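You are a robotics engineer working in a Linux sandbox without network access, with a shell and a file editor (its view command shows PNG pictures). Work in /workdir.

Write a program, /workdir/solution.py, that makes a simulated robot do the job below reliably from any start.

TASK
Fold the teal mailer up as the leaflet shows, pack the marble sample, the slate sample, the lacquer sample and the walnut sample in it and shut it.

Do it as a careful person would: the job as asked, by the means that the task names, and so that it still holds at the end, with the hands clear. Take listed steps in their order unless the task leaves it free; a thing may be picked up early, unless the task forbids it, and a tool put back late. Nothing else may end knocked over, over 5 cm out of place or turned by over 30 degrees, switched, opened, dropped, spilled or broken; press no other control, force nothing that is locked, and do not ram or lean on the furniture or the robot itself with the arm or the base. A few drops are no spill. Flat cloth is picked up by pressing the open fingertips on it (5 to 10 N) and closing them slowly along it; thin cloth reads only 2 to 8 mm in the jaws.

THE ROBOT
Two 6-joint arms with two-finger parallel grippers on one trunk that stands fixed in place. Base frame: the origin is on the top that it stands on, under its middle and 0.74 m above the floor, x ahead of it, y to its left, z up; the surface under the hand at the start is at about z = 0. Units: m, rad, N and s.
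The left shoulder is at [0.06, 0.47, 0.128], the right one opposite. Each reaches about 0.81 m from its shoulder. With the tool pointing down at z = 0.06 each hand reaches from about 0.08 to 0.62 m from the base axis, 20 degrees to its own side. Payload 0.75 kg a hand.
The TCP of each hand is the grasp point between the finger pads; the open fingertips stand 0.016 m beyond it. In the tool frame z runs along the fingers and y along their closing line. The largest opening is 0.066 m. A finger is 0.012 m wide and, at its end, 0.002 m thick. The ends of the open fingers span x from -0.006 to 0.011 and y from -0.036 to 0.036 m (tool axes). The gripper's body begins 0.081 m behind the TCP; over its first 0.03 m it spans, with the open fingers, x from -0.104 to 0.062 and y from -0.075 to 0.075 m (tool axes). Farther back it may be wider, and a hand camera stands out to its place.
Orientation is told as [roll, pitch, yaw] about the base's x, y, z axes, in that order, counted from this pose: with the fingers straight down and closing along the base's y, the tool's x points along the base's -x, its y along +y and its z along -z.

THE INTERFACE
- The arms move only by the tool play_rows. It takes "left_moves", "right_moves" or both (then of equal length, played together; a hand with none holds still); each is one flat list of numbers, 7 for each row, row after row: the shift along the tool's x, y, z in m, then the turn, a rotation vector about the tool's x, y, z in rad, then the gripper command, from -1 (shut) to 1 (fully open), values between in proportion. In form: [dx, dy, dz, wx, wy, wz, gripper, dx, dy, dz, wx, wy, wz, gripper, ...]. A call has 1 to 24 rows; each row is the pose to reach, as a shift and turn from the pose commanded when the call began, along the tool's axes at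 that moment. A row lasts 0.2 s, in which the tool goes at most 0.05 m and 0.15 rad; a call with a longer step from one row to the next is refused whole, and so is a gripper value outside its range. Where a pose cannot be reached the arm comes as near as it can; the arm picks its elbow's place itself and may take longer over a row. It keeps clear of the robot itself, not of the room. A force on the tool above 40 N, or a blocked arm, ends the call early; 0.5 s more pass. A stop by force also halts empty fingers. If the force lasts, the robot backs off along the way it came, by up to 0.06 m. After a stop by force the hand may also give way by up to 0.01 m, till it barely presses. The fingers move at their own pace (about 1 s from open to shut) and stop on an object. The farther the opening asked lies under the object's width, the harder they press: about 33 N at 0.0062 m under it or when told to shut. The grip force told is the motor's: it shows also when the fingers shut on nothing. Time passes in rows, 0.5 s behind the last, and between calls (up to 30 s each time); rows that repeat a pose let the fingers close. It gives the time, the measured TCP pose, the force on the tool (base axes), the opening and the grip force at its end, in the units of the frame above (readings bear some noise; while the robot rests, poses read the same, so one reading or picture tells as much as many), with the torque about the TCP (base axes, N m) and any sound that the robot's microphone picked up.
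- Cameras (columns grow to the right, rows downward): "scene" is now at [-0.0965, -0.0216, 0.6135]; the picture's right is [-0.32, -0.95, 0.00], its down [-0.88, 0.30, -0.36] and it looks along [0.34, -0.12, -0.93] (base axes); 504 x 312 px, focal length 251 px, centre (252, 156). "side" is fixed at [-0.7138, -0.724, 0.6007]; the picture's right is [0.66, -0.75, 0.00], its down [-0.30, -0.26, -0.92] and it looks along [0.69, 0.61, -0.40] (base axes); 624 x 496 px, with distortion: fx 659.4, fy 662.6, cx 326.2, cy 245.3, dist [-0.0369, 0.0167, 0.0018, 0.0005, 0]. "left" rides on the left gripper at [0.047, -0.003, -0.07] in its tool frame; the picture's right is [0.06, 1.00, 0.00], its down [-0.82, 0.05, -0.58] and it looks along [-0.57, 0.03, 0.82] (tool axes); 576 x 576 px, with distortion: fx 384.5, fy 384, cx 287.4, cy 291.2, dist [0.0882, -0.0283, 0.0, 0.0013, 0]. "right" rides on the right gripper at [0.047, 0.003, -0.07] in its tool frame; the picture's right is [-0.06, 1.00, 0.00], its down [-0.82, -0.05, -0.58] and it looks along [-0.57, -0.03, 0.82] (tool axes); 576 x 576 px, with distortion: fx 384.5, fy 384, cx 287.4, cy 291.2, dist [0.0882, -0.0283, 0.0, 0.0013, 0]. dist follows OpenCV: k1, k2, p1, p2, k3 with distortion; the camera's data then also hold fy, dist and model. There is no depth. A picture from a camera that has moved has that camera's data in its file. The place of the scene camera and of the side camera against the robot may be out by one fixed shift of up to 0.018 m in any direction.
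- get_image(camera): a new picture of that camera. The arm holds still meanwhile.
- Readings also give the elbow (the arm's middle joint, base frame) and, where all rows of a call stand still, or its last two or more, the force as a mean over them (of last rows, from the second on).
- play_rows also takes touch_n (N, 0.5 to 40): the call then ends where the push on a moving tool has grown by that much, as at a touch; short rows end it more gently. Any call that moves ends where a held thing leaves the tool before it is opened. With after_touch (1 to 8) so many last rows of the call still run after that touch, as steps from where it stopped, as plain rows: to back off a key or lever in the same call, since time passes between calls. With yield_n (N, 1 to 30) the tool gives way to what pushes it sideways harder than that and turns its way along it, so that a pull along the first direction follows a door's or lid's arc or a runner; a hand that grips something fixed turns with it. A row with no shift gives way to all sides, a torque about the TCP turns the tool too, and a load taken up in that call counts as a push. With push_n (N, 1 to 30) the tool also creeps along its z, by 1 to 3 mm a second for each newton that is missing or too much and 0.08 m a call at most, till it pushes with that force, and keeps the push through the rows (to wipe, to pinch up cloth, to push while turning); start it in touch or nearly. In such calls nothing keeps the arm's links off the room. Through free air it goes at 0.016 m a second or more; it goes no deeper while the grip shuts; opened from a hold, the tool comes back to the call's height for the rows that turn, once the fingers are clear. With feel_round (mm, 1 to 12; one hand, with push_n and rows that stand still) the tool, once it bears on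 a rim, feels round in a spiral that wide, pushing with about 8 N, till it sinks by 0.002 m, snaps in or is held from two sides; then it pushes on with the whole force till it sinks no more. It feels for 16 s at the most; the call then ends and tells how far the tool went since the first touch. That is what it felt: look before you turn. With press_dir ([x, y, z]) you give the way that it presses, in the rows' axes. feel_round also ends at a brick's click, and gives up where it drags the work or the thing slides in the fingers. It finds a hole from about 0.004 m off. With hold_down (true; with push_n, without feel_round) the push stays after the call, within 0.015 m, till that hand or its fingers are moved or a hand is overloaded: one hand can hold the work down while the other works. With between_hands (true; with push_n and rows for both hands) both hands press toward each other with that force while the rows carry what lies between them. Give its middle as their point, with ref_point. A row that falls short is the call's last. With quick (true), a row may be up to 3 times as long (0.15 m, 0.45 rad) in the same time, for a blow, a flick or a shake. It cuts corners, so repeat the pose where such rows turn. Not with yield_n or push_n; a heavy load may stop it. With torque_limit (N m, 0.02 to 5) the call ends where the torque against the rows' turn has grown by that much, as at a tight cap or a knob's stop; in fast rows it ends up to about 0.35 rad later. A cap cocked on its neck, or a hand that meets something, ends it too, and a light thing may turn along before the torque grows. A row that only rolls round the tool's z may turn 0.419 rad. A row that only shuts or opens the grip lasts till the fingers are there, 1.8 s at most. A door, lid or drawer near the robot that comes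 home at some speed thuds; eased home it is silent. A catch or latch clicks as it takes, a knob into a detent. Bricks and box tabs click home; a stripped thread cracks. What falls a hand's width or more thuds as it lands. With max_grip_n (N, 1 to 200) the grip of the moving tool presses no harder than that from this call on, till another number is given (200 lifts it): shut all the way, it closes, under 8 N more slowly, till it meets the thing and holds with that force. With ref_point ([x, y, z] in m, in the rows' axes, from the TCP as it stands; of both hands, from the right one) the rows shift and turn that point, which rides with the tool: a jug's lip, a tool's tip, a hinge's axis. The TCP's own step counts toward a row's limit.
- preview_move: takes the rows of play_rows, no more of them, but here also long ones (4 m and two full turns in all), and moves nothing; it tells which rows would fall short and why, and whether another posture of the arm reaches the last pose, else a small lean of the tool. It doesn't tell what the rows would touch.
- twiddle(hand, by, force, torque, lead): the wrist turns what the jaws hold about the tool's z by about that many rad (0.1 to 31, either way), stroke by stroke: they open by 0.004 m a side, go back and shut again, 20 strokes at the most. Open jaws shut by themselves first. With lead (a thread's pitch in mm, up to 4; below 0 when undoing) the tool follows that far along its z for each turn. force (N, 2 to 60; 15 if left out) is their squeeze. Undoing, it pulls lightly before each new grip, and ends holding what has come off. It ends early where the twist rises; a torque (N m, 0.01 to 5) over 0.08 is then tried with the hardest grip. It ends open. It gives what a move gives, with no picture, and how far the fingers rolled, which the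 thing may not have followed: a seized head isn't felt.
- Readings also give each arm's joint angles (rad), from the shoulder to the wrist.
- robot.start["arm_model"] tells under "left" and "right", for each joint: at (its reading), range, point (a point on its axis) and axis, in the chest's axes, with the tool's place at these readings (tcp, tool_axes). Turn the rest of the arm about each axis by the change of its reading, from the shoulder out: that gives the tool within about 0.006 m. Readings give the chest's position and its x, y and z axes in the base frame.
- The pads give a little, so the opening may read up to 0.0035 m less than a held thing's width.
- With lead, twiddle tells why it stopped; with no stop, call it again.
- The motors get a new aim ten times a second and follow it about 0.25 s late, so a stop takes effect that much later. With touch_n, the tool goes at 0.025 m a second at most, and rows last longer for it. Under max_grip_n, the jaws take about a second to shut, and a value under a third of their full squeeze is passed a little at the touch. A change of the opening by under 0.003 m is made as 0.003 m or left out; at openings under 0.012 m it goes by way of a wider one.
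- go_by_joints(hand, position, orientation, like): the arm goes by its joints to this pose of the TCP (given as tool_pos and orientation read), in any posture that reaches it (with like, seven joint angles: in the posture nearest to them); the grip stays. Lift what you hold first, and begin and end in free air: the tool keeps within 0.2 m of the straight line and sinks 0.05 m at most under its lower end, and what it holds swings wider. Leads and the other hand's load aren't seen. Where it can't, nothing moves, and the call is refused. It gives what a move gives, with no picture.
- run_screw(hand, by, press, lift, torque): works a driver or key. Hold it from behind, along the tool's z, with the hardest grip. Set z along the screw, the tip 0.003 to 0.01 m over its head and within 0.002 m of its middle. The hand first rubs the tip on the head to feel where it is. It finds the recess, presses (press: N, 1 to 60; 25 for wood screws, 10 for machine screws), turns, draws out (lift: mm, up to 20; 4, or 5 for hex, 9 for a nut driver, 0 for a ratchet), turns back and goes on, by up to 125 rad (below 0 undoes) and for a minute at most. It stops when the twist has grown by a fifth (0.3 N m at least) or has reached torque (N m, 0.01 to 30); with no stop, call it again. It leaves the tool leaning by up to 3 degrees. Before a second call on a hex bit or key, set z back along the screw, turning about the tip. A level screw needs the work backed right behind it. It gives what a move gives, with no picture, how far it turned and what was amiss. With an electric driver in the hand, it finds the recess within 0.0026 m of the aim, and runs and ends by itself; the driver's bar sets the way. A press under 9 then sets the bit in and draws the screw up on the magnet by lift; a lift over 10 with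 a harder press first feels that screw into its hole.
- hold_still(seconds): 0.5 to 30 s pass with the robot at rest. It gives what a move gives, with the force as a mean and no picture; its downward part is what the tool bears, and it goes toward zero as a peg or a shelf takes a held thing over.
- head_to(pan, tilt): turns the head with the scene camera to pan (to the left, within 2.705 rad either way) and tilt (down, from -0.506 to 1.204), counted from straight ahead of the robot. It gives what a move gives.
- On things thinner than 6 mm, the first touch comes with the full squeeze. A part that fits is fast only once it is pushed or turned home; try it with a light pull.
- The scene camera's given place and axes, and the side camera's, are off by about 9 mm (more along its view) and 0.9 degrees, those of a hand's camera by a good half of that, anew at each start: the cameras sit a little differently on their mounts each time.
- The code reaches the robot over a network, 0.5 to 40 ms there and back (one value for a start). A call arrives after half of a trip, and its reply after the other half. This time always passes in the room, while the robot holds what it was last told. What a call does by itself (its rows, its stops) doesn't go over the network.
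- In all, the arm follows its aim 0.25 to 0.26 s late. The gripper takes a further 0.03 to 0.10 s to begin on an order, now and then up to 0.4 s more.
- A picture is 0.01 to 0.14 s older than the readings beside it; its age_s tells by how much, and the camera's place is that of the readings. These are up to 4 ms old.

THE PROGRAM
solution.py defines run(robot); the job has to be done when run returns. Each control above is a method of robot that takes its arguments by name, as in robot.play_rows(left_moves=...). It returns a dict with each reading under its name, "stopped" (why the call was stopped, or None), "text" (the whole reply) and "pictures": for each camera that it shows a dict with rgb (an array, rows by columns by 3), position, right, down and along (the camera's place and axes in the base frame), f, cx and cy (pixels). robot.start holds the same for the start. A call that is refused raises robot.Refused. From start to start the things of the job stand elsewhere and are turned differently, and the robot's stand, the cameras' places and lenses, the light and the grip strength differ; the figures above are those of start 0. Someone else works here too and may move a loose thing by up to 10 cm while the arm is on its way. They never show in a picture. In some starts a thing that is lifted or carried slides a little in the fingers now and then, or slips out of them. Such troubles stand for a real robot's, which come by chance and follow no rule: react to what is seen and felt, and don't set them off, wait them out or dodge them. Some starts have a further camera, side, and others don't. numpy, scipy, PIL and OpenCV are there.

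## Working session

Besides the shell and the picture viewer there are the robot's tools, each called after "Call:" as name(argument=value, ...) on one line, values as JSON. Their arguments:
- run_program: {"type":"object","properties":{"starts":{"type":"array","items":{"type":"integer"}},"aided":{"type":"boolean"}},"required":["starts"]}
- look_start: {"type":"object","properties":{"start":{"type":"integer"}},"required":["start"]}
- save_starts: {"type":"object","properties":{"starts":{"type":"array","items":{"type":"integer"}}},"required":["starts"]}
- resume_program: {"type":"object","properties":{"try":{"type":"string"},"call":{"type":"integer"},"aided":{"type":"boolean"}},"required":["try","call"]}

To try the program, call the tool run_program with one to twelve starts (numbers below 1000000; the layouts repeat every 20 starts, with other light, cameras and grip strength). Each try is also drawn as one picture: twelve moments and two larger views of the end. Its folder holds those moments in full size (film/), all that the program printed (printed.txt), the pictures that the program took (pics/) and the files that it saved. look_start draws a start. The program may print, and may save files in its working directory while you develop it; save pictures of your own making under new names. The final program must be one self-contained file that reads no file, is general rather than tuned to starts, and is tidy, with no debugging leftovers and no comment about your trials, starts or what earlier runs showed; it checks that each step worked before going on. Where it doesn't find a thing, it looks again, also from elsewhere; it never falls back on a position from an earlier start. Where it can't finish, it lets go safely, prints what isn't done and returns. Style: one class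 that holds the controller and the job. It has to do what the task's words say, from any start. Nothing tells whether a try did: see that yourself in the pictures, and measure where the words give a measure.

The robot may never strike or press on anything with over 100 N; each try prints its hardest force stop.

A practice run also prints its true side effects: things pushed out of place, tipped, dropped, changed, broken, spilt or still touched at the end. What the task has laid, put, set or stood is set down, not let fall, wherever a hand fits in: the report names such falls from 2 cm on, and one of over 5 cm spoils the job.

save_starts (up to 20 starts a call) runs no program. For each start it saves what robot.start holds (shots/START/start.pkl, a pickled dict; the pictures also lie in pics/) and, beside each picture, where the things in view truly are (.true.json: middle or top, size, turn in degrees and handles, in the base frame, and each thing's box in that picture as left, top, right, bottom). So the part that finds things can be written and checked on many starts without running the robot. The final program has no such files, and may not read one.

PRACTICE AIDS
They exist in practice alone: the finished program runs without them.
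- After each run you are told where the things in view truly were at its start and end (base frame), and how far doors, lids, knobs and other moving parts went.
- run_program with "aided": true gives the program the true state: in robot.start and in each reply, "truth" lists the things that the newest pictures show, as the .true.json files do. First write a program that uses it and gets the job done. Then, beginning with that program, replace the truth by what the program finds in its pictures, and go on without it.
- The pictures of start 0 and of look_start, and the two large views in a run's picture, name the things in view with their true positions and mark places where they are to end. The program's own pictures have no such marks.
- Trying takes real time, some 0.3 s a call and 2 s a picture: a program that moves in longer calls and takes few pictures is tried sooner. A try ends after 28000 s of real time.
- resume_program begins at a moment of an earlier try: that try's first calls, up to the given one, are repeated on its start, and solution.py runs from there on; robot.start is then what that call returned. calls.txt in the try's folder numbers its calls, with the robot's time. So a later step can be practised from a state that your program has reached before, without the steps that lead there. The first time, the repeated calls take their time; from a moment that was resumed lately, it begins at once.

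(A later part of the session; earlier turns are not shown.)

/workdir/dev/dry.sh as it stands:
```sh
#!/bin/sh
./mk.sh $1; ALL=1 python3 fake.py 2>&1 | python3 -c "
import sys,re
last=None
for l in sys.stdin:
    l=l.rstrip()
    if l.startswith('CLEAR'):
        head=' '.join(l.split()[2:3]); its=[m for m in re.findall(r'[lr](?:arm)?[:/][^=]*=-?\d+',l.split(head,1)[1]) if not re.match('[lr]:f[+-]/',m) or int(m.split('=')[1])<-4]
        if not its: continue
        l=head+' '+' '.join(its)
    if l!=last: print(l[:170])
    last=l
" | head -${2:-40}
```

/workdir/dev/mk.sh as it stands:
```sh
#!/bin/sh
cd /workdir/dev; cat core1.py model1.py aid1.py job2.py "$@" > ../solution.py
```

View /workdir/pics/lay.png

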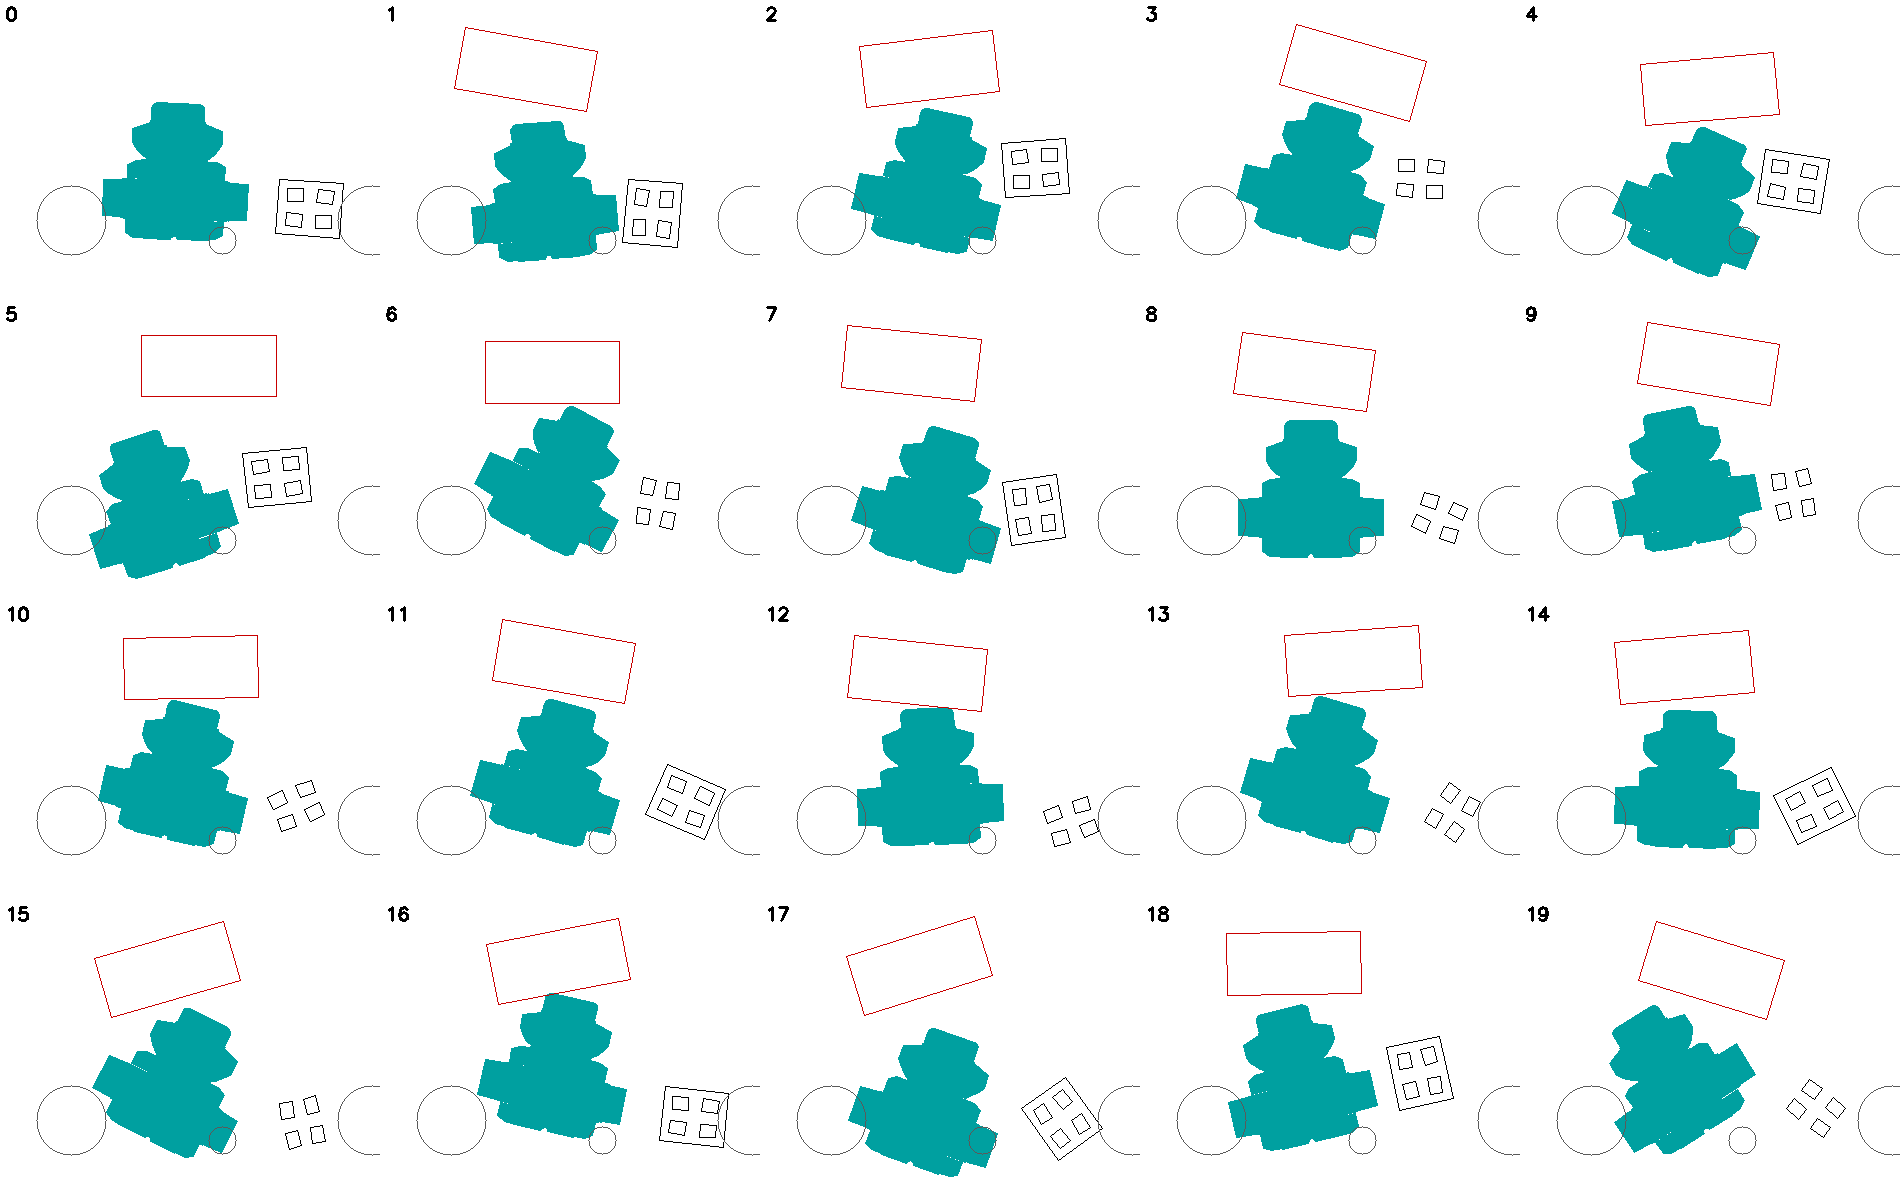

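```bash
cd /workdir; ls dev runs | head -150; cat mk.sh dry.sh lg.sh 2>/dev/null; ls
```

```text
dev:
aid1.py
base0.py
base1.py
cal0.pkl
cal9.pkl
calfit.py
calfit2.py
core1.py
d1.py
dry.sh
exp14.py
exp16.py
exp18.py
exp19.py
exp20.py
exp21.py
exp22.py
exp25.py
exp26.py
exp27.py
exp28.py
exp29.py
exp31.py
exp32.py
exp33.py
exp34.py
exp36.py
exp38.py
exp40.py
exp41.py
exp42.py
exp43.py
exp44.py
exp45.py
exp47.py
exp49.py
fake.py
fit0.py
job1.py
job2.py
kin.py
lay.py
mk.sh
model1.py
p1.py
p10.py
p11.py
p12.py
p13.py
p14.py
p15.py
p2.py
p3.py
p4.py
p5.py
p6.py
p7.py
p8.py
p9.py
plan.py
trk.py
trk2.py
trk3.py
trk4.py
vis0.py

runs:
002_start0
003_start0
004_start0
005_start0
006_start0
007_start0
008_start0
009_start0
010_start0
011_start0
012_start0
013_start0
013_start9
014_start0
015_start0
016_start0
016_start9
017_start0
018_start0
019_start0
020_start0
021_start0
022_start0
023_start0
024_start0
025_start0
026_start0
027_start0
028_start0
029_start0
030_start0
031_start0
032_start0
033_start0
034_start0
035_start0
036_start0
037_start0
038_start0
039_start0
040_start0
041_start0
042_start0
043_start0
044_start0
045_start0
046_start0
047_start0
048_start0
049_start0
050_start0
#!/bin/sh
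sed "s/'lfe': [-0-9.]*,\? \?//; s/'lbe': [-0-9.]*,\? \?//; s/'rlwi': 1.[0-9],\? \?//; s/, 0.002\]/]/; s/tilt 0 //; s/'//g; s/  */ /g; s/ q \[.*//; s/\(err \[[^]]*\]\) \[[^]]*\]/\1/; s/; the commanded pose.*//" /workdir/runs/$1_start${2:-0}/log.txt | grep -v "^route" | cut -c1-150
dev
lg.sh
pics
runs
shots
solution.py
start0
```

```bash
cd /workdir/dev; cat core1.py
```

```text
import re
from types import SimpleNamespace
import cv2
import numpy as np
from scipy.spatial.transform import Rotation
A = np.array
rad, deg = np.radians, np.degrees
HANDS = ('left', 'right')
JOINTS = [0, 1, 3, 4, 5, 6]
FRICTION = A([.0045, .026, .008, 0., 0., .002])
STIFFNESS = A([95., 265., 200., 25., 45., 10.])
TIP = A([.005, 0., .016])
JAW = .066
X, Y, Z = np.eye(3)

def unit(v): return np.asarray(v, float) / np.linalg.norm(v)
def pose(rotation=np.eye(3), position=(0, 0, 0)):
    T = np.eye(4); T[:3, :3] = rotation; T[:3, 3] = position
    return T
def shift(v): return pose(position=v)
def spin(v): return cv2.Rodrigues(np.asarray(v, float))[0]
def turn(axis, angle, point=(0, 0, 0)):
    R = spin(np.asarray(axis, float) * angle)
    return pose(R, point - R @ point)
def rotvec(R): return Rotation.from_matrix(R[:3, :3]).as_rotvec()
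def inv(T): return pose(T[:3, :3].T, -T[:3, :3].T @ T[:3, 3])
def at(T, p): return np.asarray(p, float) @ T[:3, :3].T + T[:3, 3]
def gap(a, b): return np.r_[b[:3, 3] - a[:3, 3], rotvec(b[:3, :3] @ a[:3, :3].T)]
def blend(a, b, t):
    d = gap(a, b) * t
    return pose(spin(d[3:]) @ a[:3, :3], a[:3, 3] + d[:3])
def tool(point, along, closing, spot=TIP):
    z = unit(along); y = unit(closing - z * (z @ closing))
    R = np.c_[np.cross(y, z), y, z]
    return pose(R, point - R @ spot)
def lean(tilt, heading):
    t, h = rad(tilt), rad(heading)
    return A([np.sin(t) * np.cos(h), np.sin(t) * np.sin(h), -np.cos(t)])
def hand(point, tilt, heading, roll=0, finger=0.):
    along = lean(tilt, heading)
    return tool(point, along, spin(along * rad(roll)) @ lean(tilt + 90, heading), TIP + Y * finger)
def mm(*v): return A(v, float) / 1000
def place(x, y, yaw): return pose(spin(Z * rad(yaw)), (x, y, 0))
def ramp(t, knots):
    knots = A(knots, float)
    return [np.interp(t, knots[:, 0], column) for column in knots.T[1:]]

class Core:
    def __init__(s, robot):
        s.robot, s.last, s.arm = robot, robot.start, {}
        chest = A(robot.start['chest position'])
        for h in HANDS:
            m = (robot.start.get('arm_model') or s.models)[h]
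            axis = A(m['axis'])[JOINTS]
            s.arm[h] = SimpleNamespace(zero=A(m['at'])[JOINTS], range=A(m['range'])[JOINTS], point=A(m['point'])[JOINTS] + chest,
                axis=axis / np.linalg.norm(axis, axis=1)[:, None], home=pose(Rotation.from_matrix(A(m['tool_axes']).T).as_matrix(), m['tcp'] + chest),
                offset=np.zeros(6), mount=np.eye(4), slack=np.zeros(6), trim=np.zeros(6), lags=[], load=np.zeros(3), opening=s.last[h + '_grip_width'])
            s.resync(h)
    def fk(s, h, q):
        a = s.arm[h]; T = np.eye(4); P = np.empty((6, 3)); W = np.empty((6, 3))
        for i in range(6):
            P[i], W[i] = at(T, a.point[i]), T[:3, :3] @ a.axis[i]
            T = T @ turn(a.axis[i], q[i] - a.zero[i], a.point[i])
        T = T @ a.home
        return T, np.r_[np.cross(W, T[:3, 3] - P).T, W.T]
    def ik(s, h, goal, q):
        w = A([1, 1, 1, .2, .2, .2]); lo, hi = s.arm[h].range.T
        for _ in range(40):
            T, J = s.fk(h, q); e = gap(T, goal) * w; J = J * w[:, None]
            if e @ e < 1e-9: break
            d = J.T @ np.linalg.solve(J @ J.T + 5e-5 * np.eye(6), e)
            q = np.clip(q + d * min(1, .4 / max(abs(d).max(), 1e-9)), lo, hi)
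        return q, np.sqrt(e @ e)
    def read(s, h):
        return pose(Rotation.from_euler('xyz', s.last[h + '_orientation']).as_matrix() @ np.diag([-1., 1, -1]), s.last[h + '_tool_pos'])
    def joints(s, h): return s.ik(h, s.read(h), A(s.last[h + '_joint angles'])[JOINTS])[0]
    def where(s, h): return s.fk(h, s.joints(h) + s.arm[h].offset)[0]
    def resync(s, h):
        a = s.arm[h]; a.aim = s.read(h); a.q = s.joints(h); a.goal = s.where(h); a.slack = np.zeros(6); a.trim = np.zeros(6); a.load = np.zeros(3)
    def line(s, h, goal, opening=None, start=None, step=.035, load=None):
        a = s.arm[h]; start = a.goal if start is None else start; d = gap(start, goal)
        n = max(1, int(np.ceil(max(np.linalg.norm(d[:3]) / step, np.linalg.norm(d[3:]) / min(.11, step * 8)))))
        return [(blend(start, goal, k / n), opening, load) for k in range(1, n + 1)]
    def aims(s, h, path):
        a = s.arm[h]; out = []
        for T, opening, load in path:
            q, miss = s.ik(h, T, a.q + a.offset)
            s.miss = max(getattr(s, 'miss', 0), miss)
            a.load = a.load if load is None else A(load, float)
            a.opening = a.opening if opening is None else opening
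            J = s.fk(h, q)[1]; strain = J[:3].T @ a.load / STIFFNESS
            q = q - a.offset
            a.trim *= np.exp(-abs(q - a.q) / .03)
            a.slack = np.clip(a.slack + (q - a.q) / .004, -1, 1); a.q, a.goal = q, T
            a.drag = FRICTION * a.slack
            a.drag[1] *= max(.15, np.hypot(*(at(T, -.2 * Z) - a.point[1])[:2]) - .05)
            weight = A([w * (np.exp(-((q - p) ** 2) @ [1, 6, 3, 3, 2, .3] / .8) + .02) for p, w, _ in a.lags]).reshape(-1, 6)
            bias = (weight * A([r for _, _, r in a.lags]).reshape(-1, 6)).sum(0) / (weight.sum(0) + .3)
            a.lead = a.drag + bias + a.trim + strain
            out.append((s.fk(h, q + a.lead)[0], a.opening))
        return out
    def play(s, **paths):
        n = max(map(len, paths.values()))
        return s.send({h: s.aims(h, p + p[-1:] * (n - len(p))) for h, p in paths.items()})
    def send(s, aims):
        rows = {h: [] for h in aims}; before = {h: s.arm[h].aim for h in aims}
        for k in range(len(next(iter(aims.values())))):
            d = A([gap(before[h], p[k][0]) for h, p in aims.items()])
            m = 1 + int(max(np.linalg.norm(d[:, :3], axis=1).max() / .048, np.linalg.norm(d[:, 3:], axis=1).max() / .145))
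            for h, p in aims.items():
                rows[h] += [(blend(before[h], p[k][0], j / m), p[k][1]) for j in range(1, m + 1)]; before[h] = p[k][0]
        for i in range(0, len(rows[h]), 24):
            moves = {}
            for h in rows:
                back = inv(s.arm[h].aim); moves[h + '_moves'] = flat = []
                for T, opening in rows[h][i:i + 24]:
                    D = back @ T; flat += [*D[:3, 3].tolist(), *rotvec(D).tolist(), float(np.clip(2 * opening / JAW - 1, -1, 1))]
                s.arm[h].aim = T
            s.last = s.robot.play_rows(**moves, **getattr(s, "options", {})); s.called()
            notes = [l for l in s.last['text'].split('\n') if 'short' in l or 'stopped' in l or l.split(':')[0] not in s.last and not l.startswith(('stops so far', 'head'))]
            if s.miss > .002: print('   ik miss', round(s.miss, 3)); s.miss = 0
            if notes: print('   TEXT', ' | '.join(notes)[:500])
            if 'left the tool' in s.last['text']:
                done = i + int(re.search(r'in row (\d+)', s.last['text'])[1]) - 1; n = len(rows[h]) - done
                rest = {h: rows[h][done:] if h in rows else [(a.aim, a.opening)] * n for h, a in s.arm.items()}
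                for h in HANDS: s.arm[h].aim = s.read(h)
                return s.send(rest)
            if s.last['stopped'] or 'short' in s.last['text']:
                for h in (HANDS if s.last['stopped'] else rows): s.resync(h)
                return False
        return True
    def called(s): pass
    def learn(s, h, before):
        a = s.arm[h]; q = s.joints(h); lag = a.q + a.lead - q - a.drag
        moved = (abs(q - before) > .004) & ((q - before) * a.slack > 0) | (FRICTION == 0)
        if abs(lag).max() < .06: a.lags = a.lags[-60:] + [(q, moved * 1., lag)]
    def settle(s, h, tolerance=.0012, tries=3):
        a = s.arm[h]
        for k in range(tries):
            if np.linalg.norm(gap(s.where(h), a.goal)[:3]) < tolerance: return
            e = a.q - s.joints(h); back = (e * a.slack < 0) & (abs(e) > .002) & (FRICTION > 0)
            a.slack = np.where(back, np.sign(e), a.slack)
            a.trim = np.where(back, 0, a.trim + np.where((e * a.slack > 0) | (FRICTION == 0), .8 * e, 0))
            s.play(**{h: [(a.goal, None, None)]})
    def insist(s, h, tolerance=.0012, tries=3):
        a = s.arm[h]
        for _ in range(tries):
            if np.linalg.norm(gap(s.where(h), a.goal)[:3]) < tolerance: return
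            a.trim += .9 * (a.q - s.joints(h))
            s.play(**{h: [(a.goal, None, None)]})
    def go(s, h, goal, opening=None, step=.035, exact=False, load=None, hold=0):
        p = s.line(h, goal, opening, step=step, load=load); before = s.joints(h)
        ok = s.play(**{h: p + p[-1:] * hold})
        if ok and exact is not None and not s.arm[h].load.any(): s.learn(h, before)
        if ok and exact: s.settle(h)
        return ok
    def posture(s, h, goal):
        shoulder = s.arm[h].point[0]; wrist = at(goal, -.2 * Z) - shoulder
        waist = np.arctan2(wrist[1], wrist[0]) * s.arm[h].axis[0][2]
        found = [s.ik(h, goal, A([waist, .2, 1.9, 0, 1., roll])) for roll in (0, -2, 2)]
        return min(found, key=lambda f: f[1] * 1e3 + abs(f[0][3]) + (f[0][4] < 0))[0]
    def swing(s, h, goal, opening=None):
        a = s.arm[h]; start, end = a.q + a.offset, s.posture(h, goal)
        n = 1 + int(max(abs(end - start) * [12, 12, 10, 7, 7, 6]))
        return s.play(**{h: [(s.fk(h, start + (end - start) * k / n)[0], opening, (0, 0, 0)) for k in range(1, n + 1)]})
    def wait(s, seconds):
        while seconds > 0:
            s.last = s.robot.hold_still(seconds=min(seconds, 30)); seconds -= 30; s.called()
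```

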